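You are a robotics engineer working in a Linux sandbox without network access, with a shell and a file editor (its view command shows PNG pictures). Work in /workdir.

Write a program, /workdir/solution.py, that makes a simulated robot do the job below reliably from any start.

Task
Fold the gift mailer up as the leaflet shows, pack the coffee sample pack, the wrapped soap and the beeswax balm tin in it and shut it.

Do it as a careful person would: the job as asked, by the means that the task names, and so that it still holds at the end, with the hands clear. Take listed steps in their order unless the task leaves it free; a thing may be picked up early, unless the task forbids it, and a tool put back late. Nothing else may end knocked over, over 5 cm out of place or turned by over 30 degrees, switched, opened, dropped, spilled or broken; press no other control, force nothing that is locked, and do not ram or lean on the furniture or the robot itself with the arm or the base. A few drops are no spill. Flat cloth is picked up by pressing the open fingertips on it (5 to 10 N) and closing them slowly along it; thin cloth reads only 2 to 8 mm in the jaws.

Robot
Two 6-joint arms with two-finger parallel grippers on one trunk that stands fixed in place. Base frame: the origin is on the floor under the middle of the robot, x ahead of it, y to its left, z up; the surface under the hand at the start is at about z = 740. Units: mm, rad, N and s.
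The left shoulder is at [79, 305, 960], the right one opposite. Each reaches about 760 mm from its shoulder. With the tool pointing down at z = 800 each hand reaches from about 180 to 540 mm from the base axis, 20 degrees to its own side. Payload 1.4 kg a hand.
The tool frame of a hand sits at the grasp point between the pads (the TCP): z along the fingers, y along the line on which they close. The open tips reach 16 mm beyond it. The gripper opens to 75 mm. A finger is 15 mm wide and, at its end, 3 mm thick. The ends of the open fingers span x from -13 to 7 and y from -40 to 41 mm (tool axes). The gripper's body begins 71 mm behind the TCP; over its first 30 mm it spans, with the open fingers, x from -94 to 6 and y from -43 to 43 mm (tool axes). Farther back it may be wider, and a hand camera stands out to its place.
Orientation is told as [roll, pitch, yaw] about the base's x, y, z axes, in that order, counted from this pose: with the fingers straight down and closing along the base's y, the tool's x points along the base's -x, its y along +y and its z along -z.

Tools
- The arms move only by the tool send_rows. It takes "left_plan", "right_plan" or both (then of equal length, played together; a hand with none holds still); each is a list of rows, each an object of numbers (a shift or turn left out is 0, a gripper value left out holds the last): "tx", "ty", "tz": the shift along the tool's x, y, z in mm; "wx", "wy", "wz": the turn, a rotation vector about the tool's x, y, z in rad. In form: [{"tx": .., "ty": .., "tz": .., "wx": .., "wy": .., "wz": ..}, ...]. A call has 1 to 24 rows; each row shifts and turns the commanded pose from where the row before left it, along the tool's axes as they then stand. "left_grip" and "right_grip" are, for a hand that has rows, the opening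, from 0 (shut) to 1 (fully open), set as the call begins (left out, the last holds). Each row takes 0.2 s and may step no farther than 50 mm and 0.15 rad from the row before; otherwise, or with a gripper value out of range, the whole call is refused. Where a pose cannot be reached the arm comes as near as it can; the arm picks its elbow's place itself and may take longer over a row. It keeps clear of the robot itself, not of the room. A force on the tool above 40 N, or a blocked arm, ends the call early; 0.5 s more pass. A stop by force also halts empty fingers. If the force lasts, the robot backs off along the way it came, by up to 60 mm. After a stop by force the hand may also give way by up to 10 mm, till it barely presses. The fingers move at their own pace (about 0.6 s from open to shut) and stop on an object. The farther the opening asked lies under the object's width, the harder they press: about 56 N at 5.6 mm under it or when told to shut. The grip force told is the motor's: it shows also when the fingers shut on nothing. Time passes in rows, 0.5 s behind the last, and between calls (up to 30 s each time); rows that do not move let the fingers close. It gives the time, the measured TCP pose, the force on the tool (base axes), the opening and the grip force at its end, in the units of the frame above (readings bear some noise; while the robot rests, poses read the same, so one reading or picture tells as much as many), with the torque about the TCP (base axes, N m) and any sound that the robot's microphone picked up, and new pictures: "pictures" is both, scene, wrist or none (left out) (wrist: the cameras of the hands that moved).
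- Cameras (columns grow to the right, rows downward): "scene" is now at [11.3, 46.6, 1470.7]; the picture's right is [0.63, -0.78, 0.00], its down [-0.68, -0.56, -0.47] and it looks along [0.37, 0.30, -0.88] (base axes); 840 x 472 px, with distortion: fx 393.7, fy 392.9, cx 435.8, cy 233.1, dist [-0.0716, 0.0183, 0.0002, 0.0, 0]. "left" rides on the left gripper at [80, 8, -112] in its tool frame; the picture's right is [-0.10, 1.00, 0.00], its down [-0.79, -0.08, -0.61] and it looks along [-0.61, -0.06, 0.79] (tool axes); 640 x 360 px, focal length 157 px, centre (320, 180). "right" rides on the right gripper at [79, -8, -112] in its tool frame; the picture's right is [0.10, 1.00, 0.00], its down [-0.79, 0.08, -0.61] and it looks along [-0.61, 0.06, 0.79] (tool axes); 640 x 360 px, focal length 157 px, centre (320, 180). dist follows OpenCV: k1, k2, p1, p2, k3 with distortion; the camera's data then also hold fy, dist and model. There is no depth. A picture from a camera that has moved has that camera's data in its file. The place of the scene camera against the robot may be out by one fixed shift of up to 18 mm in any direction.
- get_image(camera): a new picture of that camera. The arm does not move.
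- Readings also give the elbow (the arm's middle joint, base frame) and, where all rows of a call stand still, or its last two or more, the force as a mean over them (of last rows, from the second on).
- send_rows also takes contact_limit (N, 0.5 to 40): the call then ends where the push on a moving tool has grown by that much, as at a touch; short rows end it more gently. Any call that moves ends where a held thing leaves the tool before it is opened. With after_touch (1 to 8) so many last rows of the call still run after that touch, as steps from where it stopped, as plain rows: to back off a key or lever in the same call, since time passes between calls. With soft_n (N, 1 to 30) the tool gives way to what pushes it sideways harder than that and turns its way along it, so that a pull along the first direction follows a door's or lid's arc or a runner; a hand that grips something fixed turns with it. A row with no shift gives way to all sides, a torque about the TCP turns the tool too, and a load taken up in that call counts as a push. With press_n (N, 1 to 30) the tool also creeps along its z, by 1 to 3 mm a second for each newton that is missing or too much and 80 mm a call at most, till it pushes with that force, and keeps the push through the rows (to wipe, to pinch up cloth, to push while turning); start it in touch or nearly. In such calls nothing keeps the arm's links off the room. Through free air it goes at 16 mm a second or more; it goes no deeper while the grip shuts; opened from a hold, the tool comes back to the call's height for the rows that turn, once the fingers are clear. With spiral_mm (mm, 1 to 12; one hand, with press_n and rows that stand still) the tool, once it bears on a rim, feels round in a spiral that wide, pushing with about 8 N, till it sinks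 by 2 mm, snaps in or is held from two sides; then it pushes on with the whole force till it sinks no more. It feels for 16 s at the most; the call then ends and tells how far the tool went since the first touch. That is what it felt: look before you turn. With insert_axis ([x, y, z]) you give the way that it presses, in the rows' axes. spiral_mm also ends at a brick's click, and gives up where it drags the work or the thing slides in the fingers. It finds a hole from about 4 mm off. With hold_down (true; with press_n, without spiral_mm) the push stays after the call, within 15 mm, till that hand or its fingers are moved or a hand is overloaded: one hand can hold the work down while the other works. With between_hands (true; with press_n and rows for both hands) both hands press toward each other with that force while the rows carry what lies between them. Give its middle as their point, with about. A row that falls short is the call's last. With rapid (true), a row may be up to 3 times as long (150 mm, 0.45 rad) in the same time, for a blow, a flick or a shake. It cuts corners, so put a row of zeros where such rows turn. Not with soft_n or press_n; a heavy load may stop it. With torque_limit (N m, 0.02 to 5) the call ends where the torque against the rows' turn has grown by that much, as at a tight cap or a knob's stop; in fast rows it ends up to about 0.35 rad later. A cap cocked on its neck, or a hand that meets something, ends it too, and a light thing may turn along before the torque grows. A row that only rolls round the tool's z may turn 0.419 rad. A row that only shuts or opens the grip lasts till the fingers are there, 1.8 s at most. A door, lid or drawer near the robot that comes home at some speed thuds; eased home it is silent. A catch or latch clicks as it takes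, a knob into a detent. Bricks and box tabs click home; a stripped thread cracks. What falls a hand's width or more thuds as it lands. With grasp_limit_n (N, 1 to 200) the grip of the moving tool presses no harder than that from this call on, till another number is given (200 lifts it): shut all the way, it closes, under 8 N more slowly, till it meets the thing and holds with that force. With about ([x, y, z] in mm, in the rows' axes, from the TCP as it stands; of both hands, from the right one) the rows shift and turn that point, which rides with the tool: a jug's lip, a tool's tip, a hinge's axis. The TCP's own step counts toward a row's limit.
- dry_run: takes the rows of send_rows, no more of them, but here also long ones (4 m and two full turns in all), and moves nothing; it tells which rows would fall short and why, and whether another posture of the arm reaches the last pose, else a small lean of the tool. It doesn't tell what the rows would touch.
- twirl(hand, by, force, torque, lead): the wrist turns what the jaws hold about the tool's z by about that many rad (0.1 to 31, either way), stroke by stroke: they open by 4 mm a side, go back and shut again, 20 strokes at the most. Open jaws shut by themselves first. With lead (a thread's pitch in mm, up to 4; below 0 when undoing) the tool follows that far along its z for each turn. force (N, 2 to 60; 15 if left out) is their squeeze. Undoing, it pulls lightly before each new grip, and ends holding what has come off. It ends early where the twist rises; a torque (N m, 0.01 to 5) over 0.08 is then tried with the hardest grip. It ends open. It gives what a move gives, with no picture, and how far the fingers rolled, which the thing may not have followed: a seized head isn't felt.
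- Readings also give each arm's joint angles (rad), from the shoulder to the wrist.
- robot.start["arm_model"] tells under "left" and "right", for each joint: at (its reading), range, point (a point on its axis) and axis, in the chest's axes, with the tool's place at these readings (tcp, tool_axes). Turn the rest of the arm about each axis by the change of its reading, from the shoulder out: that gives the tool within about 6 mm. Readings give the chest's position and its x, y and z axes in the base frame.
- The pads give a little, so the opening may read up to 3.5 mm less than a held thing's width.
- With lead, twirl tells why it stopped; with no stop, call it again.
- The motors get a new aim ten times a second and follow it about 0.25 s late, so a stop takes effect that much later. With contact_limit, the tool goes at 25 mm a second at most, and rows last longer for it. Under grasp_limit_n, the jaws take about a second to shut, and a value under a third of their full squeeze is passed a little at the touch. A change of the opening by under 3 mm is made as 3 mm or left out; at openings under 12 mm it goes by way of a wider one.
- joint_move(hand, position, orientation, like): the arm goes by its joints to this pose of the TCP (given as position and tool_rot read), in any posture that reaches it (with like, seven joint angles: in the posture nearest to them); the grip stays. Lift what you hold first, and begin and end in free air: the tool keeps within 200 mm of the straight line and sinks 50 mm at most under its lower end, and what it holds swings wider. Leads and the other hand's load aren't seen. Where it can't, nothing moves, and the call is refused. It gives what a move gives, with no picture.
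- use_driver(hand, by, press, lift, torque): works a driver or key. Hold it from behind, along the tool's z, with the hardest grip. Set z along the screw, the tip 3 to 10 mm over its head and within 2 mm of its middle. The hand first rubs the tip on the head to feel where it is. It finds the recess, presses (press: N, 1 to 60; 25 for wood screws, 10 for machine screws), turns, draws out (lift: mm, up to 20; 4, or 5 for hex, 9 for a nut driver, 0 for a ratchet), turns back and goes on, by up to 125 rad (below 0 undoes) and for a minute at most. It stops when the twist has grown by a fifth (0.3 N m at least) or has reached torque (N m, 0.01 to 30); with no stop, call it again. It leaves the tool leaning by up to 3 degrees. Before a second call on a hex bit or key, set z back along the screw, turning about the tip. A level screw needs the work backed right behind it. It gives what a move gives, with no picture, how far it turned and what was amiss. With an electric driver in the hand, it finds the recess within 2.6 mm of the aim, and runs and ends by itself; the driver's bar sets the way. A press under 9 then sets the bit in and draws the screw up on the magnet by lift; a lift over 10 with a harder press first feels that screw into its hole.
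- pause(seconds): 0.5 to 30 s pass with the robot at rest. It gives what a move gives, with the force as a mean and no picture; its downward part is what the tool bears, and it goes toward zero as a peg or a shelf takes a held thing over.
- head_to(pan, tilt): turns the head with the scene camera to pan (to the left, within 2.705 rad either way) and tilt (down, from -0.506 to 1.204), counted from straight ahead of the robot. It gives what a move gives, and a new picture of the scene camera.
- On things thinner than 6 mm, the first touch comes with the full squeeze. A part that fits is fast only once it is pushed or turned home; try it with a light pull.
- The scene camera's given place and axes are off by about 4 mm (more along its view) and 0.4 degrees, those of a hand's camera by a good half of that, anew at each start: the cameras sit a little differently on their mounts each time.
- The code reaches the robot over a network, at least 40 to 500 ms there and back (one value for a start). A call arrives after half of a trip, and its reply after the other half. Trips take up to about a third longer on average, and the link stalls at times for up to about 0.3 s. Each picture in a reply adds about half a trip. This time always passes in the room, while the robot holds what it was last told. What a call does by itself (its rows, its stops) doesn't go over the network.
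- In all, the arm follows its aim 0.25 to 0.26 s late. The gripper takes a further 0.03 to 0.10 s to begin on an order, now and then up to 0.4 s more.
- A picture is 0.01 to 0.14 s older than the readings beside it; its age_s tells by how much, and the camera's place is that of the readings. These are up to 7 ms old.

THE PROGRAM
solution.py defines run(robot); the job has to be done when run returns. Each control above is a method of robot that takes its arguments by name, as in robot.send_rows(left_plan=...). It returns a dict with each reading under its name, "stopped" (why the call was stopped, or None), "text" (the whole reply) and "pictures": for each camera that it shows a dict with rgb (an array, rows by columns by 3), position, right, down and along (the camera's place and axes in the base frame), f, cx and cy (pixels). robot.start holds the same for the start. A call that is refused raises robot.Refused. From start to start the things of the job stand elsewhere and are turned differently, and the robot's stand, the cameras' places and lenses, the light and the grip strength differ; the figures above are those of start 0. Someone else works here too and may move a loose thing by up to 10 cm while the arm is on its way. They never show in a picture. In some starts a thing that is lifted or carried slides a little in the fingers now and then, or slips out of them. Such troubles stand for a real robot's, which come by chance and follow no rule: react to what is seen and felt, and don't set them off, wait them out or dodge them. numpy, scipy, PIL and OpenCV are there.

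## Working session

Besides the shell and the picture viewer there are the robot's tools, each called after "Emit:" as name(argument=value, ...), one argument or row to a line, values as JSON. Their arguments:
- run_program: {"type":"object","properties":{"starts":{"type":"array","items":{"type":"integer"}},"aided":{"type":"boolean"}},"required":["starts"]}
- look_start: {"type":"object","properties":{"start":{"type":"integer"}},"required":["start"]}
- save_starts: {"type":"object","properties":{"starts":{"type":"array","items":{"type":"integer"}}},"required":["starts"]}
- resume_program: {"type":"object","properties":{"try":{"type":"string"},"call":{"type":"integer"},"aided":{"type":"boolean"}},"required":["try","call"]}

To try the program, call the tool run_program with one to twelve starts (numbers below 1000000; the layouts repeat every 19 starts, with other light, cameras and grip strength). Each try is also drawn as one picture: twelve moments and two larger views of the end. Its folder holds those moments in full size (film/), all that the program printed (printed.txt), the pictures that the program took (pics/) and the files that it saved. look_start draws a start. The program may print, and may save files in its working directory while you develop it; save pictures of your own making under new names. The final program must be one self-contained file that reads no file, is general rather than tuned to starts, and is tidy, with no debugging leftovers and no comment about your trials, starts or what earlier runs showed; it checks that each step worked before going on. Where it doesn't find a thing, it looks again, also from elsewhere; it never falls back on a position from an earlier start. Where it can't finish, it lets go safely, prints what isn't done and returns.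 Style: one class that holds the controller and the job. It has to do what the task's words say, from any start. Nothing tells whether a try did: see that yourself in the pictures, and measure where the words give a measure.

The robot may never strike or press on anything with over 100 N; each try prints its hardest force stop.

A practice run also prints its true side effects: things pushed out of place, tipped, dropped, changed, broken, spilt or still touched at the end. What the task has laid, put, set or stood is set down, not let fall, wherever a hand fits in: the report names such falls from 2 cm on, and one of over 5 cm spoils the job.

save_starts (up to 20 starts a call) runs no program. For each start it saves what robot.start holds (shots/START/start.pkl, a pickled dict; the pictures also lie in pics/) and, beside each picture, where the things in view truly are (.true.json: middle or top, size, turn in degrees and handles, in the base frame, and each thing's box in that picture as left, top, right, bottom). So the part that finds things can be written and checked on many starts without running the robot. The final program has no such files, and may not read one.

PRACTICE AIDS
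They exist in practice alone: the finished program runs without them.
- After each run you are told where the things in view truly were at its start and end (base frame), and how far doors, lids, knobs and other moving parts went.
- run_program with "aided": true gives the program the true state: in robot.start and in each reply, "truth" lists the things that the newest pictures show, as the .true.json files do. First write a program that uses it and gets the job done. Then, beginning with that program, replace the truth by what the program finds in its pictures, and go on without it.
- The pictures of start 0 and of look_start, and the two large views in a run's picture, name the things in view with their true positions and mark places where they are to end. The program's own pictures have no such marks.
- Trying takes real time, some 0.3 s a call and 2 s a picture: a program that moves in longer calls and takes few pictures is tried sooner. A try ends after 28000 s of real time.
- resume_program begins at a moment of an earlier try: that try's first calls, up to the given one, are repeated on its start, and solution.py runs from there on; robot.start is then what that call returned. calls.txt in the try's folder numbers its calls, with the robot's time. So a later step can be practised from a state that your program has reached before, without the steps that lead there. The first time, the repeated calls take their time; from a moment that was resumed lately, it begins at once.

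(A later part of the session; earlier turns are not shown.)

Emit:
run_program(
  starts=[7600,7620,7641,7662,7682,7703,7724,7744,7764,7785,7806,7827],
  aided=false,
)

```text
start 7600: the program ran to its end; ended at 1232 s after 818 calls; force stops 0; side effects: none; picture: runs/139_start7600/film.png
truly, at the start (base frame, mm): gift mailer middle [357.0, 313.0, 741.0], turned 51.0 degrees; coffee sample pack middle [448.0, -82.0, 756.0], turned -168.0 degrees; gift mailer inside top [354.0, 316.0, 743.0], turned 51.0 degrees; wrapped soap middle [430.0, 3.0, 756.0], turned -168.0 degrees; beeswax balm tin middle [414.0, 74.0, 756.0], turned -168.0 degrees; gift mailer left back ear middle [233.0, 278.0, 741.0], turned to 0.0 degrees (shut 90.0, open 0.0); gift mailer left outer wall middle [284.0, 224.0, 741.0], turned to -0.0 degrees (shut 90.0, open 0.0); gift mailer left wall top middle [265.0, 201.0, 741.0], turned to -0.0 degrees (shut 90.0, open 0.0); gift mailer back wall middle [299.0, 361.0, 741.0], turned to -0.0 degrees (shut 90.0, open 0.0); gift mailer left inner wall middle [247.0, 179.0, 741.0], turned to -0.0 degrees (shut 90.0, open 0.0); gift mailer left front ear middle [347.0, 184.0, 741.0], turned to -0.0 degrees (shut 90.0, open 0.0); gift mailer left lid wing middle [181.0, 334.0, 741.0], turned to 0.0 degrees (shut 90.0, open 0.0); gift mailer front wall middle [415.0, 265.0, 741.0], turned to 0.0 degrees (shut 90.0, open 0.0); gift mailer lid middle [242.0, 408.0, 741.0], turned to -0.0 degrees (shut 90.0, open 0.0); gift mailer right back ear middle [367.0, 442.0, 741.0], turned to 0.0 degrees (shut 90.0, open 0.0); yellow t-shirt middle [537.0, -285.0, 773.0], its own corners (two of the hem, then the upper outer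 ends) [[540.0, -351.0, 741.0], [542.0, -295.0, 741.0], [635.0, -257.0, 741.0], [459.0, -343.0, 746.0]], the middle of its top edge [543.0, -203.0, 742.0], 20% lying open
truly, at the end (base frame, mm): gift mailer left wall top middle [386.0, 323.0, 795.0], turned to 81.6 degrees (shut 90.0, open 0.0); gift mailer left outer wall middle [386.0, 326.0, 768.0], turned to 89.5 degrees (shut 90.0, open 0.0); gift mailer left lid wing middle [388.0, 313.0, 773.0], turned to 94.3 degrees (shut 90.0, open 0.0); gift mailer left inner wall middle [386.0, 319.0, 770.0], turned to 97.6 degrees (shut 90.0, open 0.0); goods board middle [423.0, -6.0, 744.0], turned -167.0 degrees; gift mailer lid middle [394.0, 238.0, 792.0], turned to 91.5 degrees (shut 90.0, open 0.0); gift mailer right wall top middle [402.0, 153.0, 795.0], turned to 85.2 degrees (shut 90.0, open 0.0); gift mailer front wall middle [345.0, 234.0, 768.0], turned to 89.2 degrees (shut 90.0, open 0.0); gift mailer tuck flap middle [348.0, 234.0, 767.0], turned to 88.0 degrees (shut 90.0, open 0.0); gift mailer back wall middle [442.0, 243.0, 768.0], turned to 91.3 degrees (shut 90.0, open 0.0); gift mailer right outer wall middle [402.0, 150.0, 768.0], turned to 89.5 degrees (shut 90.0, open 0.0); gift mailer right inner wall middle [402.0, 157.0, 769.0], turned to 94.0 degrees (shut 90.0, open 0.0); gift mailer right lid wing middle [402.0, 162.0, 773.0], turned to 90.2 degrees (shut 90.0, open 0.0); yellow t-shirt middle [537.0, -285.0, 773.0], its own corners (two of the hem, then the upper outer ends) [[540.0, -351.0, 741.0], [542.0, -295.0, 741.0], [635.0, -257.0, 741.0], [459.0, -343.0, 746.0]], the middle of its top edge [543.0, -203.0, 742.0], 20% lying open; checked napkin middle [527.0, 771.0, 765.0],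 its own corners [[496.0, 774.0, 741.0], [556.0, 698.0, 745.0], [602.0, 774.0, 779.0], [438.0, 803.0, 742.0]], 20% lying open; mailer leaflet middle [707.0, 165.0, 873.0], turned -82.0 degrees
truly, parts that move: gift mailer left back ear turns from 90 (shut) to 0 (open) degrees: 0 at the start, -5.4 to 148.9 on the way, 89.4 at the end; gift mailer left outer wall turns from 90 (shut) to 0 (open) degrees: -0 at the start, -0 to 90.5 on the way, 89.5 at the end; gift mailer left wall top turns from 90 (shut) to 0 (open) degrees: -0 at the start, -0 to 98.3 on the way, 81.6 at the end; gift mailer back wall turns from 90 (shut) to 0 (open) degrees: -0 at the start, -0 to 138.3 on the way, 91.3 at the end; gift mailer left inner wall turns from 90 (shut) to 0 (open) degrees: -0 at the start, -0 to 109.6 on the way, 97.6 at the end; gift mailer left front ear turns from 90 (shut) to 0 (open) degrees: -0 at the start, -18.4 to 151.3 on the way, 89.4 at the end; gift mailer left lid wing turns from 90 (shut) to 0 (open) degrees: 0 at the start, -0.2 to 163.2 on the way, 94.3 at the end; gift mailer front wall turns from 90 (shut) to 0 (open) degrees: 0 at the start, 0 to 144.6 on the way, 89.2 at the end
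The mailer is folded, packed and shut.

start 7620: the program ran to its end; ended at 1226 s after 746 calls; force stops 0; side effects: none; picture: runs/139_start7620/film.png
truly, at the start (base frame, mm): gift mailer middle [327.0, 201.0, 741.0], turned -146.0 degrees; coffee sample pack middle [460.0, -103.0, 756.0], turned -82.0 degrees; gift mailer inside top [329.0, 197.0, 743.0], turned -146.0 degrees; wrapped soap middle [374.0, -114.0, 756.0], turned -82.0 degrees; beeswax balm tin middle [302.0, -124.0, 756.0], turned -82.0 degrees; goods board middle [386.0, -113.0, 744.0], turned -82.0 degrees; gift mailer right lid wing middle [330.0, 23.0, 741.0], turned to 0.0 degrees (shut 90.0, open 0.0); gift mailer front wall middle [285.0, 263.0, 741.0], turned to 0.0 degrees (shut 90.0, open 0.0); gift mailer back wall middle [369.0, 138.0, 741.0], turned to -0.0 degrees (shut 90.0, open 0.0); gift mailer left outer wall middle [423.0, 264.0, 741.0], turned to -0.0 degrees (shut 90.0, open 0.0); gift mailer tuck flap middle [449.0, 18.0, 741.0], turned to -0.0 degrees (shut 90.0, open 0.0); gift mailer left front ear middle [374.0, 321.0, 741.0], turned to -0.0 degrees (shut 90.0, open 0.0); gift mailer left back ear middle [456.0, 198.0, 741.0], turned to 0.0 degrees (shut 90.0, open 0.0); gift mailer right back ear middle [280.0, 80.0, 741.0], turned to 0.0 degrees (shut 90.0, open 0.0); gift mailer right outer wall middle [231.0, 137.0, 741.0], turned to -0.0 degrees (shut 90.0, open 0.0); gift mailer left wall top middle [448.0, 281.0, 741.0], turned to -0.0 degrees (shut 90.0, open 0.0)
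truly, at the end (base frame, mm): gift mailer right wall top middle [420.0, 5.0, 795.0], turned to 81.2 degrees (shut 90.0, open 0.0); gift mailer right lid wing middle [420.0, 14.0, 773.0], turned to 93.2 degrees (shut 90.0, open 0.0); gift mailer right outer wall middle [420.0, 2.0, 768.0], turned to 89.5 degrees (shut 90.0, open 0.0); gift mailer right inner wall middle [419.0, 9.0, 770.0], turned to 97.9 degrees (shut 90.0, open 0.0); goods board middle [386.0, -113.0, 744.0], turned -82.0 degrees; gift mailer lid middle [412.0, 90.0, 792.0], turned to 91.4 degrees (shut 90.0, open 0.0); gift mailer front wall middle [362.0, 85.0, 768.0], turned to 89.1 degrees (shut 90.0, open 0.0); gift mailer back wall middle [460.0, 94.0, 768.0], turned to 91.3 degrees (shut 90.0, open 0.0); gift mailer left wall top middle [403.0, 175.0, 795.0], turned to 81.2 degrees (shut 90.0, open 0.0); gift mailer left inner wall middle [404.0, 171.0, 770.0], turned to 98.0 degrees (shut 90.0, open 0.0); gift mailer left outer wall middle [403.0, 178.0, 768.0], turned to 89.5 degrees (shut 90.0, open 0.0); yellow t-shirt middle [537.0, -335.0, 773.0], its own corners (two of the hem, then the upper outer ends) [[540.0, -401.0, 741.0], [542.0, -345.0, 741.0], [635.0, -307.0, 741.0], [459.0, -392.0, 746.0]], the middle of its top edge [543.0, -253.0, 742.0], 20% lying open; checked napkin middle [527.0, 722.0, 765.0], its own corners [[496.0, 725.0, 741.0], [555.0, 649.0, 745.0], [602.0, 725.0, 779.0], [437.0, 754.0, 742.0]], 20% lying open; mailer leaflet middle [725.0, 254.0, 873.0], turned -72.0 degrees
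truly, parts that move: gift mailer right lid wing turns from 90 (shut) to 0 (open) degrees: 0 at the start, -1.3 to 160.6 on the way, 93.2 at the end; gift mailer front wall turns from 90 (shut) to 0 (open) degrees: 0 at the start, 0 to 143.4 on the way, 89.1 at the end; gift mailer back wall turns from 90 (shut) to 0 (open) degrees: -0 at the start, -0 to 137.9 on the way, 91.3 at the end; gift mailer left outer wall turns from 90 (shut) to 0 (open) degrees: -0 at the start, -0 to 90.5 on the way, 89.5 at the end; gift mailer tuck flap turns from 90 (shut) to 0 (open) degrees: -0 at the start, -0 to 138.1 on the way, 88.1 at the end; gift mailer left front ear turns from 90 (shut) to 0 (open) degrees: -0 at the start, -14.6 to 153.3 on the way, 89.4 at the end; gift mailer left back ear turns from 90 (shut) to 0 (open) degrees: 0 at the start, -4.6 to 146.5 on the way, 89.4 at the end; gift mailer right back ear turns from 90 (shut) to 0 (open) degrees: 0 at the start, -4.6 to 137.8 on the way, 89.4 at the end
Could not prise up the front wall this time: the edge of the front wall is not in the fingers.
The mailer is folded, packed and shut.

start 7641: the program ran to its end; ended at 1082 s after 685 calls; force stops 0; side effects: none; picture: runs/139_start7641/film.png
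truly, at the start (base frame, mm): gift mailer middle [430.0, 204.0, 741.0], turned 165.0 degrees; coffee sample pack middle [562.0, -87.0, 756.0], turned -76.0 degrees; gift mailer inside top [429.0, 200.0, 743.0], turned 165.0 degrees; wrapped soap middle [477.0, -108.0, 756.0], turned -76.0 degrees; beeswax balm tin middle [407.0, -126.0, 756.0], turned -76.0 degrees; gift mailer right outer wall middle [319.0, 233.0, 741.0], turned to -0.0 degrees (shut 90.0, open 0.0); gift mailer back wall middle [411.0, 131.0, 741.0], turned to -0.0 degrees (shut 90.0, open 0.0); gift mailer right back ear middle [309.0, 159.0, 741.0], turned to 0.0 degrees (shut 90.0, open 0.0); gift mailer front wall middle [449.0, 277.0, 741.0], turned to 0.0 degrees (shut 90.0, open 0.0); gift mailer right wall top middle [290.0, 241.0, 741.0], turned to -0.0 degrees (shut 90.0, open 0.0); gift mailer right front ear middle [346.0, 303.0, 741.0], turned to -0.0 degrees (shut 90.0, open 0.0); gift mailer right inner wall middle [262.0, 248.0, 741.0], turned to -0.0 degrees (shut 90.0, open 0.0); gift mailer lid middle [393.0, 60.0, 741.0], turned to -0.0 degrees (shut 90.0, open 0.0); gift mailer right lid wing middle [300.0, 83.0, 741.0], turned to 0.0 degrees (shut 90.0, open 0.0); gift mailer left outer wall middle [541.0, 175.0, 741.0], turned to -0.0 degrees (shut 90.0, open 0.0); gift mailer left back ear middle [514.0, 106.0, 741.0], turned to 0.0 degrees (shut 90.0, open 0.0)
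truly, at the end (base frame, mm): gift mailer inside top [406.0, 86.0, 743.0], turned -82.0 degrees; gift mailer right wall top middle [414.0, 1.0, 795.0], turned to 82.2 degrees (shut 90.0, open 0.0); gift mailer right lid wing middle [414.0, 9.0, 773.0], turned to 88.8 degrees (shut 90.0, open 0.0); gift mailer right outer wall middle [414.0, -3.0, 768.0], turned to 89.5 degrees (shut 90.0, open 0.0); gift mailer right inner wall middle [413.0, 4.0, 770.0], turned to 96.9 degrees (shut 90.0, open 0.0); gift mailer lid middle [402.0, 85.0, 792.0], turned to 91.5 degrees (shut 90.0, open 0.0); gift mailer front wall middle [353.0, 78.0, 768.0], turned to 89.2 degrees (shut 90.0, open 0.0); gift mailer tuck flap middle [356.0, 78.0, 767.0], turned to 88.0 degrees (shut 90.0, open 0.0); goods board middle [489.0, -106.0, 744.0], turned -76.0 degrees; gift mailer back wall middle [450.0, 92.0, 768.0], turned to 91.3 degrees (shut 90.0, open 0.0); gift mailer left wall top middle [390.0, 169.0, 795.0], turned to 82.3 degrees (shut 90.0, open 0.0); gift mailer left inner wall middle [390.0, 166.0, 770.0], turned to 96.9 degrees (shut 90.0, open 0.0); gift mailer left outer wall middle [389.0, 173.0, 768.0], turned to 89.5 degrees (shut 90.0, open 0.0); yellow t-shirt middle [637.0, -335.0, 773.0], its own corners (two of the hem, then the upper outer ends) [[640.0, -401.0, 741.0], [642.0, -345.0, 741.0], [735.0, -307.0, 741.0], [559.0, -393.0, 746.0]], the middle of its top edge [643.0, -253.0, 742.0], 20% lying open
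truly, parts that move: gift mailer right outer wall turns from 90 (shut) to 0 (open) degrees: -0 at the start, -0 to 90.5 on the way, 89.5 at the end; gift mailer back wall turns from 90 (shut) to 0 (open) degrees: -0 at the start, -0 to 136.3 on the way, 91.3 at the end; gift mailer right back ear turns from 90 (shut) to 0 (open) degrees: 0 at the start, -2.5 to 139.6 on the way, 89.4 at the end; gift mailer front wall turns from 90 (shut) to 0 (open) degrees: 0 at the start, 0 to 142.8 on the way, 89.2 at the end; gift mailer right wall top turns from 90 (shut) to 0 (open) degrees: -0 at the start, -0 to 98.9 on the way, 82.2 at the end; gift mailer right front ear turns from 90 (shut) to 0 (open) degrees: -0 at the start, -13.2 to 146.7 on the way, 89.4 at the end; gift mailer right inner wall turns from 90 (shut) to 0 (open) degrees: -0 at the start, -0 to 109.5 on the way, 96.9 at the end; gift mailer lid turns from 90 (shut) to 0 (open) degrees: -0 at the start, -1.4 to 91.5 on the way, 91.5 at the end
The mailer is folded, packed and shut.

start 7662: the program ran to its end; ended at 1040 s after 647 calls; force stops 1, the hardest at 40 N; side effects: none; picture: runs/139_start7662/film.png
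truly, at the start (base frame, mm): gift mailer middle [506.0, 123.0, 741.0], turned -73.0 degrees; coffee sample pack middle [518.0, -233.0, 756.0], turned -87.0 degrees; gift mailer inside top [509.0, 124.0, 743.0], turned -73.0 degrees; wrapped soap middle [431.0, -237.0, 756.0], turned -87.0 degrees; beeswax balm tin middle [358.0, -241.0, 756.0], turned -87.0 degrees; gift mailer front wall middle [433.0, 101.0, 741.0], turned to 0.0 degrees (shut 90.0, open 0.0); gift mailer left front ear middle [404.0, 203.0, 741.0], turned to -0.0 degrees (shut 90.0, open 0.0); gift mailer right front ear middle [465.0, 0.0, 741.0], turned to -0.0 degrees (shut 90.0, open 0.0); gift mailer left outer wall middle [473.0, 233.0, 741.0], turned to -0.0 degrees (shut 90.0, open 0.0); gift mailer left wall top middle [464.0, 262.0, 741.0], turned to -0.0 degrees (shut 90.0, open 0.0); goods board middle [443.0, -237.0, 744.0], turned -87.0 degrees; gift mailer right outer wall middle [538.0, 13.0, 741.0], turned to -0.0 degrees (shut 90.0, open 0.0); gift mailer left inner wall middle [456.0, 289.0, 741.0], turned to -0.0 degrees (shut 90.0, open 0.0); gift mailer right wall top middle [547.0, -16.0, 741.0], turned to -0.0 degrees (shut 90.0, open 0.0); gift mailer back wall middle [578.0, 145.0, 741.0], turned to -0.0 degrees (shut 90.0, open 0.0); gift mailer left back ear middle [546.0, 246.0, 741.0], turned to 0.0 degrees (shut 90.0, open 0.0)
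truly, at the end (base frame, mm): gift mailer inside top [396.0, 101.0, 743.0], turned -85.0 degrees; gift mailer right wall top middle [400.0, 15.0, 795.0], turned to 82.8 degrees (shut 90.0, open 0.0); gift mailer right lid wing middle [400.0, 25.0, 773.0], turned to 94.4 degrees (shut 90.0, open 0.0); gift mailer right outer wall middle [401.0, 12.0, 768.0], turned to 89.5 degrees (shut 90.0, open 0.0); gift mailer right inner wall middle [400.0, 19.0, 770.0], turned to 96.3 degrees (shut 90.0, open 0.0); gift mailer lid middle [393.0, 100.0, 792.0], turned to 91.5 degrees (shut 90.0, open 0.0); gift mailer front wall middle [343.0, 95.0, 768.0], turned to 89.2 degrees (shut 90.0, open 0.0); gift mailer back wall middle [440.0, 105.0, 768.0], turned to 91.3 degrees (shut 90.0, open 0.0); goods board middle [443.0, -237.0, 744.0], turned -87.0 degrees; gift mailer left wall top middle [384.0, 185.0, 794.0], turned to 94.7 degrees (shut 90.0, open 0.0); gift mailer left lid wing middle [386.0, 175.0, 773.0], turned to 94.2 degrees (shut 90.0, open 0.0); gift mailer left inner wall middle [385.0, 181.0, 768.0], turned to 84.5 degrees (shut 90.0, open 0.0); gift mailer left outer wall middle [384.0, 188.0, 768.0], turned to 89.5 degrees (shut 90.0, open 0.0); checked napkin middle [627.0, 621.0, 765.0], its own corners [[596.0, 624.0, 741.0], [656.0, 548.0, 745.0], [702.0, 624.0, 779.0], [538.0, 653.0, 742.0]], 20% lying open
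truly, parts that move: gift mailer front wall turns from 90 (shut) to 0 (open) degrees: 0 at the start, 0 to 141.3 on the way, 89.2 at the end; gift mailer left front ear turns from 90 (shut) to 0 (open) degrees: -0 at the start, -10 to 159.3 on the way, 89.4 at the end; gift mailer right front ear turns from 90 (shut) to 0 (open) degrees: -0 at the start, -10 to 147.8 on the way, 89.4 at the end; gift mailer left outer wall turns from 90 (shut) to 0 (open) degrees: -0 at the start, -0 to 90.5 on the way, 89.5 at the end; gift mailer left wall top turns from 90 (shut) to 0 (open) degrees: -0 at the start, -0.1 to 97.6 on the way, 94.7 at the end; gift mailer right outer wall turns from 90 (shut) to 0 (open) degrees: -0 at the start, -0 to 90.5 on the way, 89.5 at the end; gift mailer left inner wall turns from 90 (shut) to 0 (open) degrees: -0 at the start, -0 to 108.9 on the way, 84.5 at the end; gift mailer right wall top turns from 90 (shut) to 0 (open) degrees: -0 at the start, -0 to 98.9 on the way, 82.8 at the end
The mailer is folded, packed and shut.

start 7682: the program ran to its end; ended at 1398 s after 795 calls; force stops 3, the hardest at 40 N; side effects: none; picture: runs/139_start7682/film.png
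truly, at the start (base frame, mm): gift mailer middle [431.0, 188.0, 741.0], turned -157.0 degrees; coffee sample pack middle [625.0, -140.0, 756.0], turned -88.0 degrees; gift mailer inside top [433.0, 184.0, 743.0], turned -157.0 degrees; wrapped soap middle [539.0, -143.0, 756.0], turned -88.0 degrees; beeswax balm tin middle [466.0, -146.0, 756.0], turned -88.0 degrees; gift mailer right wall top middle [298.0, 130.0, 741.0], turned to -0.0 degrees (shut 90.0, open 0.0); gift mailer right outer wall middle [326.0, 142.0, 741.0], turned to -0.0 degrees (shut 90.0, open 0.0); gift mailer right inner wall middle [272.0, 119.0, 741.0], turned to -0.0 degrees (shut 90.0, open 0.0); gift mailer right front ear middle [305.0, 214.0, 741.0], turned to -0.0 degrees (shut 90.0, open 0.0); gift mailer right back ear middle [363.0, 78.0, 741.0], turned to 0.0 degrees (shut 90.0, open 0.0); gift mailer front wall middle [401.0, 257.0, 741.0], turned to 0.0 degrees (shut 90.0, open 0.0); gift mailer back wall middle [461.0, 118.0, 741.0], turned to -0.0 degrees (shut 90.0, open 0.0); gift mailer right lid wing middle [403.0, 12.0, 741.0], turned to 0.0 degrees (shut 90.0, open 0.0); gift mailer lid middle [491.0, 51.0, 741.0], turned to -0.0 degrees (shut 90.0, open 0.0); gift mailer left front ear middle [499.0, 298.0, 741.0], turned to -0.0 degrees (shut 90.0, open 0.0); gift mailer left outer wall middle [537.0, 234.0, 741.0], turned to -0.0 degrees (shut 90.0, open 0.0)
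truly, at the end (base frame, mm): gift mailer right wall top middle [421.0, 2.0, 795.0], turned to 81.6 degrees (shut 90.0, open 0.0); gift mailer right lid wing middle [421.0, 9.0, 773.0], turned to 88.8 degrees (shut 90.0, open 0.0); gift mailer right outer wall middle [421.0, -2.0, 768.0], turned to 89.5 degrees (shut 90.0, open 0.0); gift mailer right inner wall middle [421.0, 5.0, 770.0], turned to 97.5 degrees (shut 90.0, open 0.0); gift mailer lid middle [413.0, 86.0, 792.0], turned to 91.5 degrees (shut 90.0, open 0.0); gift mailer front wall middle [364.0, 82.0, 768.0], turned to 89.2 degrees (shut 90.0, open 0.0); gift mailer back wall middle [461.0, 91.0, 768.0], turned to 91.3 degrees (shut 90.0, open 0.0); gift mailer left wall top middle [404.0, 171.0, 795.0], turned to 80.2 degrees (shut 90.0, open 0.0); goods board middle [551.0, -143.0, 744.0], turned -88.0 degrees; gift mailer left inner wall middle [405.0, 167.0, 770.0], turned to 98.9 degrees (shut 90.0, open 0.0); gift mailer left outer wall middle [404.0, 174.0, 768.0], turned to 89.5 degrees (shut 90.0, open 0.0); checked napkin middle [627.0, 671.0, 765.0], its own corners [[596.0, 674.0, 741.0], [656.0, 598.0, 745.0], [702.0, 674.0, 779.0], [538.0, 703.0, 742.0]], 20% lying open
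truly, parts that move: gift mailer right wall top turns from 90 (shut) to 0 (open) degrees: -0 at the start, -0.6 to 99.3 on the way, 81.6 at the end; gift mailer right outer wall turns from 90 (shut) to 0 (open) degrees: -0 at the start, -1.4 to 90.7 on the way, 89.5 at the end; gift mailer right inner wall turns from 90 (shut) to 0 (open) degrees: -0 at the start, -0.4 to 107.2 on the way, 97.5 at the end; gift mailer right front ear turns from 90 (shut) to 0 (open) degrees: -0 at the start, -30.4 to 160.7 on the way, 89.4 at the end; gift mailer right back ear turns from 90 (shut) to 0 (open) degrees: 0 at the start, -0.4 to 137.3 on the way, 89.4 at the end; gift mailer front wall turns from 90 (shut) to 0 (open) degrees: 0 at the start, 0 to 149.1 on the way, 89.2 at the end; gift mailer back wall turns from 90 (shut) to 0 (open) degrees: -0 at the start, -0 to 134.2 on the way, 91.3 at the end; gift mailer right lid wing turns from 90 (shut) to 0 (open) degrees: 0 at the start, -5.2 to 152 on the way, 88.8 at the end
Could not raise the walls this time: the back wall does not fold over.
The mailer is folded, packed and shut.

start 7703: the program ran to its end; ended at 1004 s after 646 calls; force stops 0; side effects: none; picture: runs/139_start7703/film.png
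truly, at the start (base frame, mm): gift mailer middle [394.0, 220.0, 741.0], turned -130.0 degrees; coffee sample pack middle [405.0, -133.0, 756.0], turned 83.0 degrees; gift mailer inside top [397.0, 217.0, 743.0], turned -130.0 degrees; wrapped soap middle [491.0, -144.0, 756.0], turned 83.0 degrees; beeswax balm tin middle [563.0, -153.0, 756.0], turned 83.0 degrees; gift mailer right outer wall middle [320.0, 132.0, 741.0], turned to -0.0 degrees (shut 90.0, open 0.0); gift mailer right wall top middle [301.0, 109.0, 741.0], turned to -0.0 degrees (shut 90.0, open 0.0); gift mailer right front ear middle [269.0, 186.0, 741.0], turned to -0.0 degrees (shut 90.0, open 0.0); gift mailer right inner wall middle [282.0, 87.0, 741.0], turned to 0.0 degrees (shut 90.0, open 0.0); gift mailer right back ear middle [383.0, 91.0, 741.0], turned to 0.0 degrees (shut 90.0, open 0.0); gift mailer front wall middle [337.0, 268.0, 741.0], turned to 0.0 degrees (shut 90.0, open 0.0); gift mailer back wall middle [452.0, 171.0, 741.0], turned to -0.0 degrees (shut 90.0, open 0.0); gift mailer right lid wing middle [447.0, 50.0, 741.0], turned to 0.0 degrees (shut 90.0, open 0.0); gift mailer lid middle [509.0, 124.0, 741.0], turned to -0.0 degrees (shut 90.0, open 0.0); gift mailer left front ear middle [406.0, 349.0, 741.0], turned to -0.0 degrees (shut 90.0, open 0.0); gift mailer left outer wall middle [468.0, 308.0, 741.0], turned to -0.0 degrees (shut 90.0, open 0.0)
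truly, at the end (base frame, mm): gift mailer inside top [409.0, 100.0, 743.0], turned -85.0 degrees; gift mailer right wall top middle [413.0, 15.0, 795.0], turned to 83.5 degrees (shut 90.0, open 0.0); gift mailer right outer wall middle [413.0, 11.0, 768.0], turned to 89.5 degrees (shut 90.0, open 0.0); gift mailer right lid wing middle [413.0, 25.0, 773.0], turned to 95.9 degrees (shut 90.0, open 0.0); gift mailer right inner wall middle [412.0, 18.0, 770.0], turned to 95.7 degrees (shut 90.0, open 0.0); gift mailer lid middle [405.0, 100.0, 792.0], turned to 91.5 degrees (shut 90.0, open 0.0); goods board middle [479.0, -143.0, 744.0], turned 83.0 degrees; gift mailer front wall middle [356.0, 95.0, 768.0], turned to 89.2 degrees (shut 90.0, open 0.0); gift mailer back wall middle [453.0, 104.0, 768.0], turned to 91.3 degrees (shut 90.0, open 0.0); gift mailer left wall top middle [397.0, 184.0, 794.0], turned to 94.8 degrees (shut 90.0, open 0.0); gift mailer left outer wall middle [397.0, 188.0, 768.0], turned to 89.5 degrees (shut 90.0, open 0.0); gift mailer left inner wall middle [397.0, 181.0, 768.0], turned to 84.4 degrees (shut 90.0, open 0.0); yellow t-shirt middle [637.0, -335.0, 773.0], its own corners (two of the hem, then the upper outer ends) [[640.0, -401.0, 741.0], [642.0, -345.0, 741.0], [735.0, -307.0, 741.0], [559.0, -393.0, 746.0]], the middle of its top edge [643.0, -253.0, 742.0], 20% lying open; checked napkin middle [627.0, 721.0, 765.0], its own corners [[596.0, 724.0, 741.0], [656.0, 648.0, 745.0], [702.0, 724.0, 779.0], [538.0, 753.0, 742.0]], 20% lying open
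truly, parts that move: gift mailer right outer wall turns from 90 (shut) to 0 (open) degrees: -0 at the start, -0 to 90.5 on the way, 89.5 at the end; gift mailer right wall top turns from 90 (shut) to 0 (open) degrees: -0 at the start, -0.1 to 99.6 on the way, 83.5 at the end; gift mailer right front ear turns from 90 (shut) to 0 (open) degrees: -0 at the start, -18.4 to 156.1 on the way, 89.4 at the end; gift mailer right inner wall turns from 90 (shut) to 0 (open) degrees: 0 at the start, 0 to 105.6 on the way, 95.7 at the end; gift mailer right back ear turns from 90 (shut) to 0 (open) degrees: 0 at the start, -3 to 140.8 on the way, 89.4 at the end; gift mailer front wall turns from 90 (shut) to 0 (open) degrees: 0 at the start, 0 to 144.6 on the way, 89.2 at the end; gift mailer back wall turns from 90 (shut) to 0 (open) degrees: -0 at the start, -0 to 136.7 on the way, 91.3 at the end; gift mailer right lid wing turns from 90 (shut) to 0 (open) degrees: 0 at the start, -1.5 to 165.5 on the way, 95.9 at the end
The mailer is folded, packed and shut.

start 7724: the program ran to its end; ended at 1051 s after 652 calls; force stops 0; side effects: none; picture: runs/139_start7724/film.png
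truly, at the start (base frame, mm): gift mailer middle [358.0, 258.0, 741.0], turned -100.0 degrees; coffee sample pack middle [421.0, -87.0, 756.0], turned 103.0 degrees; gift mailer inside top [362.0, 257.0, 743.0], turned -100.0 degrees; wrapped soap middle [506.0, -68.0, 756.0], turned 103.0 degrees; beeswax balm tin middle [577.0, -52.0, 756.0], turned 103.0 degrees; gift mailer front wall middle [284.0, 271.0, 741.0], turned to 0.0 degrees (shut 90.0, open 0.0); gift mailer right front ear middle [267.0, 166.0, 741.0], turned to -0.0 degrees (shut 90.0, open 0.0); gift mailer left front ear middle [303.0, 375.0, 741.0], turned to -0.0 degrees (shut 90.0, open 0.0); gift mailer right outer wall middle [339.0, 145.0, 741.0], turned to -0.0 degrees (shut 90.0, open 0.0); gift mailer back wall middle [433.0, 245.0, 741.0], turned to -0.0 degrees (shut 90.0, open 0.0); gift mailer left outer wall middle [378.0, 371.0, 741.0], turned to -0.0 degrees (shut 90.0, open 0.0); gift mailer right wall top middle [334.0, 115.0, 741.0], turned to -0.0 degrees (shut 90.0, open 0.0); gift mailer right back ear middle [413.0, 141.0, 741.0], turned to 0.0 degrees (shut 90.0, open 0.0); yellow t-shirt middle [587.0, -285.0, 773.0], its own corners (two of the hem, then the upper outer ends) [[590.0, -351.0, 741.0], [592.0, -295.0, 741.0], [685.0, -257.0, 741.0], [509.0, -343.0, 746.0]], the middle of its top edge [593.0, -203.0, 742.0], 20% lying open; gift mailer left wall top middle [383.0, 401.0, 741.0], turned to -0.0 degrees (shut 90.0, open 0.0); gift mailer right inner wall middle [329.0, 87.0, 741.0], turned to 0.0 degrees (shut 90.0, open 0.0)
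truly, at the end (base frame, mm): gift mailer right wall top middle [419.0, 15.0, 795.0], turned to 83.0 degrees (shut 90.0, open 0.0); gift mailer right outer wall middle [419.0, 11.0, 768.0], turned to 89.5 degrees (shut 90.0, open 0.0); gift mailer right lid wing middle [419.0, 24.0, 773.0], turned to 92.1 degrees (shut 90.0, open 0.0); gift mailer right inner wall middle [418.0, 18.0, 770.0], turned to 96.1 degrees (shut 90.0, open 0.0); gift mailer lid middle [411.0, 100.0, 792.0], turned to 91.5 degrees (shut 90.0, open 0.0); goods board middle [494.0, -71.0, 744.0], turned 103.0 degrees; gift mailer front wall middle [362.0, 95.0, 768.0], turned to 89.2 degrees (shut 90.0, open 0.0); gift mailer back wall middle [459.0, 104.0, 768.0], turned to 91.3 degrees (shut 90.0, open 0.0); gift mailer left wall top middle [403.0, 184.0, 794.0], turned to 94.8 degrees (shut 90.0, open 0.0); gift mailer left inner wall middle [403.0, 181.0, 768.0], turned to 84.3 degrees (shut 90.0, open 0.0); gift mailer left outer wall middle [403.0, 188.0, 768.0], turned to 89.5 degrees (shut 90.0, open 0.0); yellow t-shirt middle [587.0, -285.0, 773.0], its own corners (two of the hem, then the upper outer ends) [[590.0, -351.0, 741.0], [592.0, -295.0, 741.0], [685.0, -257.0, 741.0], [509.0, -343.0, 746.0]], the middle of its top edge [593.0, -203.0, 742.0], 20% lying open
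truly, parts that move: gift mailer front wall turns from 90 (shut) to 0 (open) degrees: 0 at the start, 0 to 143.6 on the way, 89.2 at the end; gift mailer right front ear turns from 90 (shut) to 0 (open) degrees: -0 at the start, -15.7 to 147.7 on the way, 89.4 at the end; gift mailer left front ear turns from 90 (shut) to 0 (open) degrees: -0 at the start, -15.7 to 154.6 on the way, 89.4 at the end; gift mailer right outer wall turns from 90 (shut) to 0 (open) degrees: -0 at the start, -0 to 90.5 on the way, 89.5 at the end; gift mailer back wall turns from 90 (shut) to 0 (open) degrees: -0 at the start, -0 to 137.1 on the way, 91.3 at the end; gift mailer left outer wall turns from 90 (shut) to 0 (open) degrees: -0 at the start, -0 to 90.5 on the way, 89.5 at the end; gift mailer right wall top turns from 90 (shut) to 0 (open) degrees: -0 at the start, -0 to 99.5 on the way, 83 at the end; gift mailer right back ear turns from 90 (shut) to 0 (open) degrees: 0 at the start, -3.6 to 140.5 on the way, 89.4 at the end
The mailer is folded, packed and shut.

start 7744: the program ran to its end; ended at 1231 s after 784 calls; force stops 2, the hardest at 40 N; side effects: none; picture: runs/139_start7744/film.png
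truly, at the start (base frame, mm): gift mailer middle [392.0, 343.0, 741.0], turned -86.0 degrees; coffee sample pack middle [495.0, -70.0, 756.0], turned 128.0 degrees; gift mailer inside top [396.0, 343.0, 743.0], turned -86.0 degrees; wrapped soap middle [563.0, -17.0, 756.0], turned 128.0 degrees; beeswax balm tin middle [621.0, 28.0, 756.0], turned 128.0 degrees; gift mailer front wall middle [317.0, 338.0, 741.0], turned to 0.0 degrees (shut 90.0, open 0.0); gift mailer left front ear middle [311.0, 444.0, 741.0], turned to -0.0 degrees (shut 90.0, open 0.0); gift mailer left outer wall middle [385.0, 457.0, 741.0], turned to -0.0 degrees (shut 90.0, open 0.0); gift mailer back wall middle [467.0, 347.0, 741.0], turned to -0.0 degrees (shut 90.0, open 0.0); gift mailer left wall top middle [383.0, 487.0, 741.0], turned to -0.0 degrees (shut 90.0, open 0.0); gift mailer left back ear middle [459.0, 453.0, 741.0], turned to 0.0 degrees (shut 90.0, open 0.0); gift mailer right front ear middle [325.0, 232.0, 741.0], turned to -0.0 degrees (shut 90.0, open 0.0); gift mailer right outer wall middle [399.0, 228.0, 741.0], turned to -0.0 degrees (shut 90.0, open 0.0); gift mailer left inner wall middle [381.0, 516.0, 741.0], turned to -0.0 degrees (shut 90.0, open 0.0); gift mailer right back ear middle [472.0, 242.0, 741.0], turned to 0.0 degrees (shut 90.0, open 0.0); gift mailer right wall top middle [401.0, 198.0, 741.0], turned to -0.0 degrees (shut 90.0, open 0.0)
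truly, at the end (base frame, mm): gift mailer right wall top middle [413.0, 8.0, 795.0], turned to 83.1 degrees (shut 90.0, open 0.0); gift mailer right outer wall middle [413.0, 5.0, 768.0], turned to 89.5 degrees (shut 90.0, open 0.0); gift mailer right lid wing middle [413.0, 18.0, 773.0], turned to 96.3 degrees (shut 90.0, open 0.0); gift mailer right inner wall middle [412.0, 12.0, 770.0], turned to 96.1 degrees (shut 90.0, open 0.0); gift mailer lid middle [405.0, 93.0, 792.0], turned to 91.5 degrees (shut 90.0, open 0.0); gift mailer front wall middle [355.0, 88.0, 768.0], turned to 89.2 degrees (shut 90.0, open 0.0); gift mailer back wall middle [452.0, 98.0, 768.0], turned to 91.3 degrees (shut 90.0, open 0.0); goods board middle [553.0, -24.0, 744.0], turned 128.0 degrees; gift mailer left wall top middle [396.0, 178.0, 794.0], turned to 94.9 degrees (shut 90.0, open 0.0); gift mailer left inner wall middle [396.0, 174.0, 768.0], turned to 84.3 degrees (shut 90.0, open 0.0); gift mailer left outer wall middle [395.0, 181.0, 768.0], turned to 89.5 degrees (shut 90.0, open 0.0); yellow t-shirt middle [637.0, -285.0, 773.0], its own corners (two of the hem, then the upper outer ends) [[640.0, -351.0, 741.0], [642.0, -295.0, 741.0], [735.0, -257.0, 741.0], [559.0, -343.0, 746.0]], the middle of its top edge [643.0, -203.0, 742.0], 20% lying open
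truly, parts that move: gift mailer front wall turns from 90 (shut) to 0 (open) degrees: 0 at the start, 0 to 141.9 on the way, 89.2 at the end; gift mailer left front ear turns from 90 (shut) to 0 (open) degrees: -0 at the start, -11.1 to 149.9 on the way, 89.4 at the end; gift mailer left outer wall turns from 90 (shut) to 0 (open) degrees: -0 at the start, -0 to 90.5 on the way, 89.5 at the end; gift mailer back wall turns from 90 (shut) to 0 (open) degrees: -0 at the start, -0 to 140.2 on the way, 91.3 at the end; gift mailer left wall top turns from 90 (shut) to 0 (open) degrees: -0 at the start, -0 to 98.2 on the way, 94.9 at the end; gift mailer left back ear turns from 90 (shut) to 0 (open) degrees: 0 at the start, -0.7 to 148 on the way, 89.4 at the end; gift mailer right front ear turns from 90 (shut) to 0 (open) degrees: -0 at the start, -11.3 to 150.8 on the way, 89.4 at the end; gift mailer right outer wall turns from 90 (shut) to 0 (open) degrees: -0 at the start, -0 to 90.5 on the way, 89.5 at the end
The mailer is folded, packed and shut.

start 7764: the program ran to its end; ended at 1143 s after 641 calls; force stops 0; side effects: none; picture: runs/139_start7764/film.png
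truly, at the start (base frame, mm): gift mailer middle [329.0, 52.0, 741.0], turned -40.0 degrees; coffee sample pack middle [513.0, -255.0, 756.0], turned -101.0 degrees; gift mailer inside top [332.0, 55.0, 743.0], turned -40.0 degrees; wrapped soap middle [428.0, -239.0, 756.0], turned -101.0 degrees; beeswax balm tin middle [356.0, -225.0, 756.0], turned -101.0 degrees; gift mailer front wall middle [281.0, -5.0, 741.0], turned to 0.0 degrees (shut 90.0, open 0.0); gift mailer left front ear middle [200.0, 64.0, 741.0], turned to -0.0 degrees (shut 90.0, open 0.0); gift mailer left outer wall middle [241.0, 126.0, 741.0], turned to -0.0 degrees (shut 90.0, open 0.0); gift mailer left wall top middle [218.0, 146.0, 741.0], turned to -0.0 degrees (shut 90.0, open 0.0); goods board middle [440.0, -241.0, 744.0], turned -101.0 degrees; gift mailer back wall middle [378.0, 110.0, 741.0], turned to -0.0 degrees (shut 90.0, open 0.0); gift mailer left back ear middle [296.0, 177.0, 741.0], turned to 0.0 degrees (shut 90.0, open 0.0); gift mailer left inner wall middle [196.0, 164.0, 741.0], turned to -0.0 degrees (shut 90.0, open 0.0); gift mailer right front ear middle [362.0, -73.0, 741.0], turned to -0.0 degrees (shut 90.0, open 0.0); gift mailer right outer wall middle [417.0, -22.0, 741.0], turned to -0.0 degrees (shut 90.0, open 0.0); gift mailer right back ear middle [458.0, 40.0, 741.0], turned to 0.0 degrees (shut 90.0, open 0.0)
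truly, at the end (base frame, mm): gift mailer inside top [403.0, 84.0, 743.0], turned -88.0 degrees; gift mailer right wall top middle [402.0, -1.0, 795.0], turned to 82.1 degrees (shut 90.0, open 0.0); gift mailer right lid wing middle [403.0, 10.0, 773.0], turned to 97.8 degrees (shut 90.0, open 0.0); gift mailer right outer wall middle [403.0, -4.0, 768.0], turned to 89.5 degrees (shut 90.0, open 0.0); gift mailer right inner wall middle [402.0, 3.0, 770.0], turned to 97.1 degrees (shut 90.0, open 0.0); gift mailer lid middle [399.0, 84.0, 792.0], turned to 91.5 degrees (shut 90.0, open 0.0); gift mailer front wall middle [349.0, 82.0, 768.0], turned to 89.2 degrees (shut 90.0, open 0.0); gift mailer left wall top middle [395.0, 169.0, 795.0], turned to 82.7 degrees (shut 90.0, open 0.0); goods board middle [440.0, -241.0, 744.0], turned -101.0 degrees; gift mailer left inner wall middle [395.0, 166.0, 770.0], turned to 96.5 degrees (shut 90.0, open 0.0); gift mailer left outer wall middle [395.0, 173.0, 768.0], turned to 89.5 degrees (shut 90.0, open 0.0); checked napkin middle [525.0, 622.0, 762.0], its own corners [[497.0, 624.0, 741.0], [555.0, 547.0, 747.0], [594.0, 632.0, 786.0], [437.0, 653.0, 742.0]], 19% lying open; mailer leaflet middle [746.0, 83.0, 873.0], turned -83.0 degrees
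truly, parts that move: gift mailer front wall turns from 90 (shut) to 0 (open) degrees: 0 at the start, 0 to 141.5 on the way, 89.2 at the end; gift mailer left front ear turns from 90 (shut) to 0 (open) degrees: -0 at the start, -10.6 to 150.9 on the way, 89.4 at the end; gift mailer left outer wall turns from 90 (shut) to 0 (open) degrees: -0 at the start, -0 to 90.5 on the way, 89.5 at the end; gift mailer left wall top turns from 90 (shut) to 0 (open) degrees: -0 at the start, -0 to 98 on the way, 82.7 at the end; gift mailer back wall turns from 90 (shut) to 0 (open) degrees: -0 at the start, -0 to 136.9 on the way, 91.3 at the end; gift mailer left back ear turns from 90 (shut) to 0 (open) degrees: 0 at the start, -1.1 to 146.1 on the way, 89.4 at the end; gift mailer left inner wall turns from 90 (shut) to 0 (open) degrees: -0 at the start, -0 to 109.8 on the way, 96.5 at the end; gift mailer right front ear turns from 90 (shut) to 0 (open) degrees: -0 at the start, -10.6 to 148.3 on the way, 89.4 at the end
The mailer is folded, packed and shut.

start 7785: the program ran to its end; ended at 1230 s after 753 calls; force stops 1, the hardest at 40 N; side effects: none; picture: runs/139_start7785/film.png
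truly, at the start (base frame, mm): gift mailer middle [331.0, 241.0, 741.0], turned -49.0 degrees; coffee sample pack middle [441.0, -227.0, 756.0], turned -120.0 degrees; gift mailer inside top [334.0, 244.0, 743.0], turned -49.0 degrees; wrapped soap middle [365.0, -183.0, 756.0], turned -120.0 degrees; beeswax balm tin middle [302.0, -147.0, 756.0], turned -120.0 degrees; gift mailer front wall middle [274.0, 193.0, 741.0], turned to 0.0 degrees (shut 90.0, open 0.0); gift mailer back wall middle [388.0, 291.0, 741.0], turned to -0.0 degrees (shut 90.0, open 0.0); gift mailer right outer wall middle [405.0, 154.0, 741.0], turned to -0.0 degrees (shut 90.0, open 0.0); gift mailer right front ear middle [343.0, 113.0, 741.0], turned to -0.0 degrees (shut 90.0, open 0.0); gift mailer right back ear middle [456.0, 209.0, 741.0], turned to 0.0 degrees (shut 90.0, open 0.0); gift mailer right wall top middle [425.0, 131.0, 741.0], turned to -0.0 degrees (shut 90.0, open 0.0); gift mailer left outer wall middle [256.0, 329.0, 741.0], turned to -0.0 degrees (shut 90.0, open 0.0); gift mailer left front ear middle [206.0, 274.0, 741.0], turned to -0.0 degrees (shut 90.0, open 0.0); gift mailer right inner wall middle [444.0, 109.0, 741.0], turned to 0.0 degrees (shut 90.0, open 0.0); gift mailer left back ear middle [318.0, 370.0, 741.0], turned to 0.0 degrees (shut 90.0, open 0.0); gift mailer lid middle [444.0, 339.0, 741.0], turned to -0.0 degrees (shut 90.0, open 0.0)
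truly, at the end (base frame, mm): gift mailer middle [409.0, 178.0, 741.0], turned -89.0 degrees; coffee sample pack middle [441.0, -227.0, 756.0], turned -120.0 degrees; gift mailer inside top [413.0, 178.0, 743.0], turned -89.0 degrees; wrapped soap middle [365.0, -183.0, 756.0], turned -120.0 degrees; beeswax balm tin middle [302.0, -147.0, 756.0], turned -120.0 degrees; gift mailer right lid wing middle [467.0, 83.0, 841.0], turned to -0.1 degrees (shut 90.0, open 0.0); gift mailer left lid wing middle [464.0, 275.0, 841.0], turned to 1.2 degrees (shut 90.0, open 0.0); gift mailer left wall top middle [407.0, 298.0, 788.0], turned to 29.4 degrees (shut 90.0, open 0.0); gift mailer left inner wall middle [407.0, 275.0, 800.0], turned to 75.3 degrees (shut 90.0, open 0.0); gift mailer right inner wall middle [412.0, 4.0, 742.0], turned to 0.0 degrees (shut 90.0, open 0.0); goods board middle [375.0, -189.0, 744.0], turned -120.0 degrees; gift mailer right wall top middle [412.0, 33.0, 742.0], turned to 0.1 degrees (shut 90.0, open 0.0); gift mailer right front ear middle [380.0, 92.0, 768.0], turned to 89.4 degrees (shut 90.0, open 0.0); gift mailer tuck flap middle [452.0, 179.0, 908.0], turned to 24.7 degrees (shut 90.0, open 0.0); gift mailer left outer wall middle [407.0, 282.0, 763.0], turned to 53.4 degrees (shut 90.0, open 0.0); gift mailer left front ear middle [377.0, 262.0, 768.0], turned to 89.9 degrees (shut 90.0, open 0.0)
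truly, parts that move: gift mailer front wall turns from 90 (shut) to 0 (open) degrees: 0 at the start, 0 to 143 on the way, 84.8 at the end; gift mailer back wall turns from 90 (shut) to 0 (open) degrees: -0 at the start, -0 to 140.1 on the way, 79 at the end; gift mailer right outer wall turns from 90 (shut) to 0 (open) degrees: -0 at the start, -0 to 1.8 on the way, 0.5 at the end; gift mailer right front ear turns from 90 (shut) to 0 (open) degrees: -0 at the start, -13.7 to 157.1 on the way, 89.4 at the end; gift mailer right back ear turns from 90 (shut) to 0 (open) degrees: 0 at the start, -8.2 to 137.9 on the way, 79.8 at the end; gift mailer right wall top turns from 90 (shut) to 0 (open) degrees: -0 at the start, -0 to 0.1 on the way, 0.1 at the end; gift mailer left outer wall turns from 90 (shut) to 0 (open) degrees: -0 at the start, -0 to 93.3 on the way, 53.4 at the end; gift mailer left front ear turns from 90 (shut) to 0 (open) degrees: -0 at the start, -13.7 to 156.3 on the way, 89.9 at the end
Giving up: six tries to roll the left side wall have failed.
Not done: roll the left side wall, roll the right side wall, pack the coffee sample pack, pack the wrapped soap, pack the beeswax balm tin, fold in the right wing, crease the tuck flap, fold in the left wing, shut the lid.

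start 7806: the program ran to its end; ended at 1224 s after 727 calls; force stops 1, the hardest at 40 N; side effects: none; picture: runs/139_start7806/film.png
truly, at the start (base frame, mm): gift mailer middle [337.0, 110.0, 741.0], turned 139.0 degrees; coffee sample pack middle [479.0, -204.0, 756.0], turned -86.0 degrees; gift mailer inside top [334.0, 106.0, 743.0], turned 139.0 degrees; wrapped soap middle [392.0, -211.0, 756.0], turned -86.0 degrees; beeswax balm tin middle [319.0, -217.0, 756.0], turned -86.0 degrees; goods board middle [404.0, -210.0, 744.0], turned -86.0 degrees; gift mailer back wall middle [288.0, 52.0, 741.0], turned to -0.0 degrees (shut 90.0, open 0.0); gift mailer lid middle [240.0, -4.0, 741.0], turned to -0.0 degrees (shut 90.0, open 0.0); gift mailer right back ear middle [208.0, 122.0, 741.0], turned to 0.0 degrees (shut 90.0, open 0.0); gift mailer right lid wing middle [166.0, 58.0, 741.0], turned to 0.0 degrees (shut 90.0, open 0.0); gift mailer right outer wall middle [250.0, 184.0, 741.0], turned to -0.0 degrees (shut 90.0, open 0.0); gift mailer left lid wing middle [312.0, -67.0, 741.0], turned to 0.0 degrees (shut 90.0, open 0.0); gift mailer left back ear middle [369.0, -16.0, 741.0], turned to 0.0 degrees (shut 90.0, open 0.0); gift mailer tuck flap middle [194.0, -57.0, 741.0], turned to -0.0 degrees (shut 90.0, open 0.0); gift mailer right wall top middle [227.0, 204.0, 741.0], turned to -0.0 degrees (shut 90.0, open 0.0); gift mailer front wall middle [386.0, 167.0, 741.0], turned to 0.0 degrees (shut 90.0, open 0.0)
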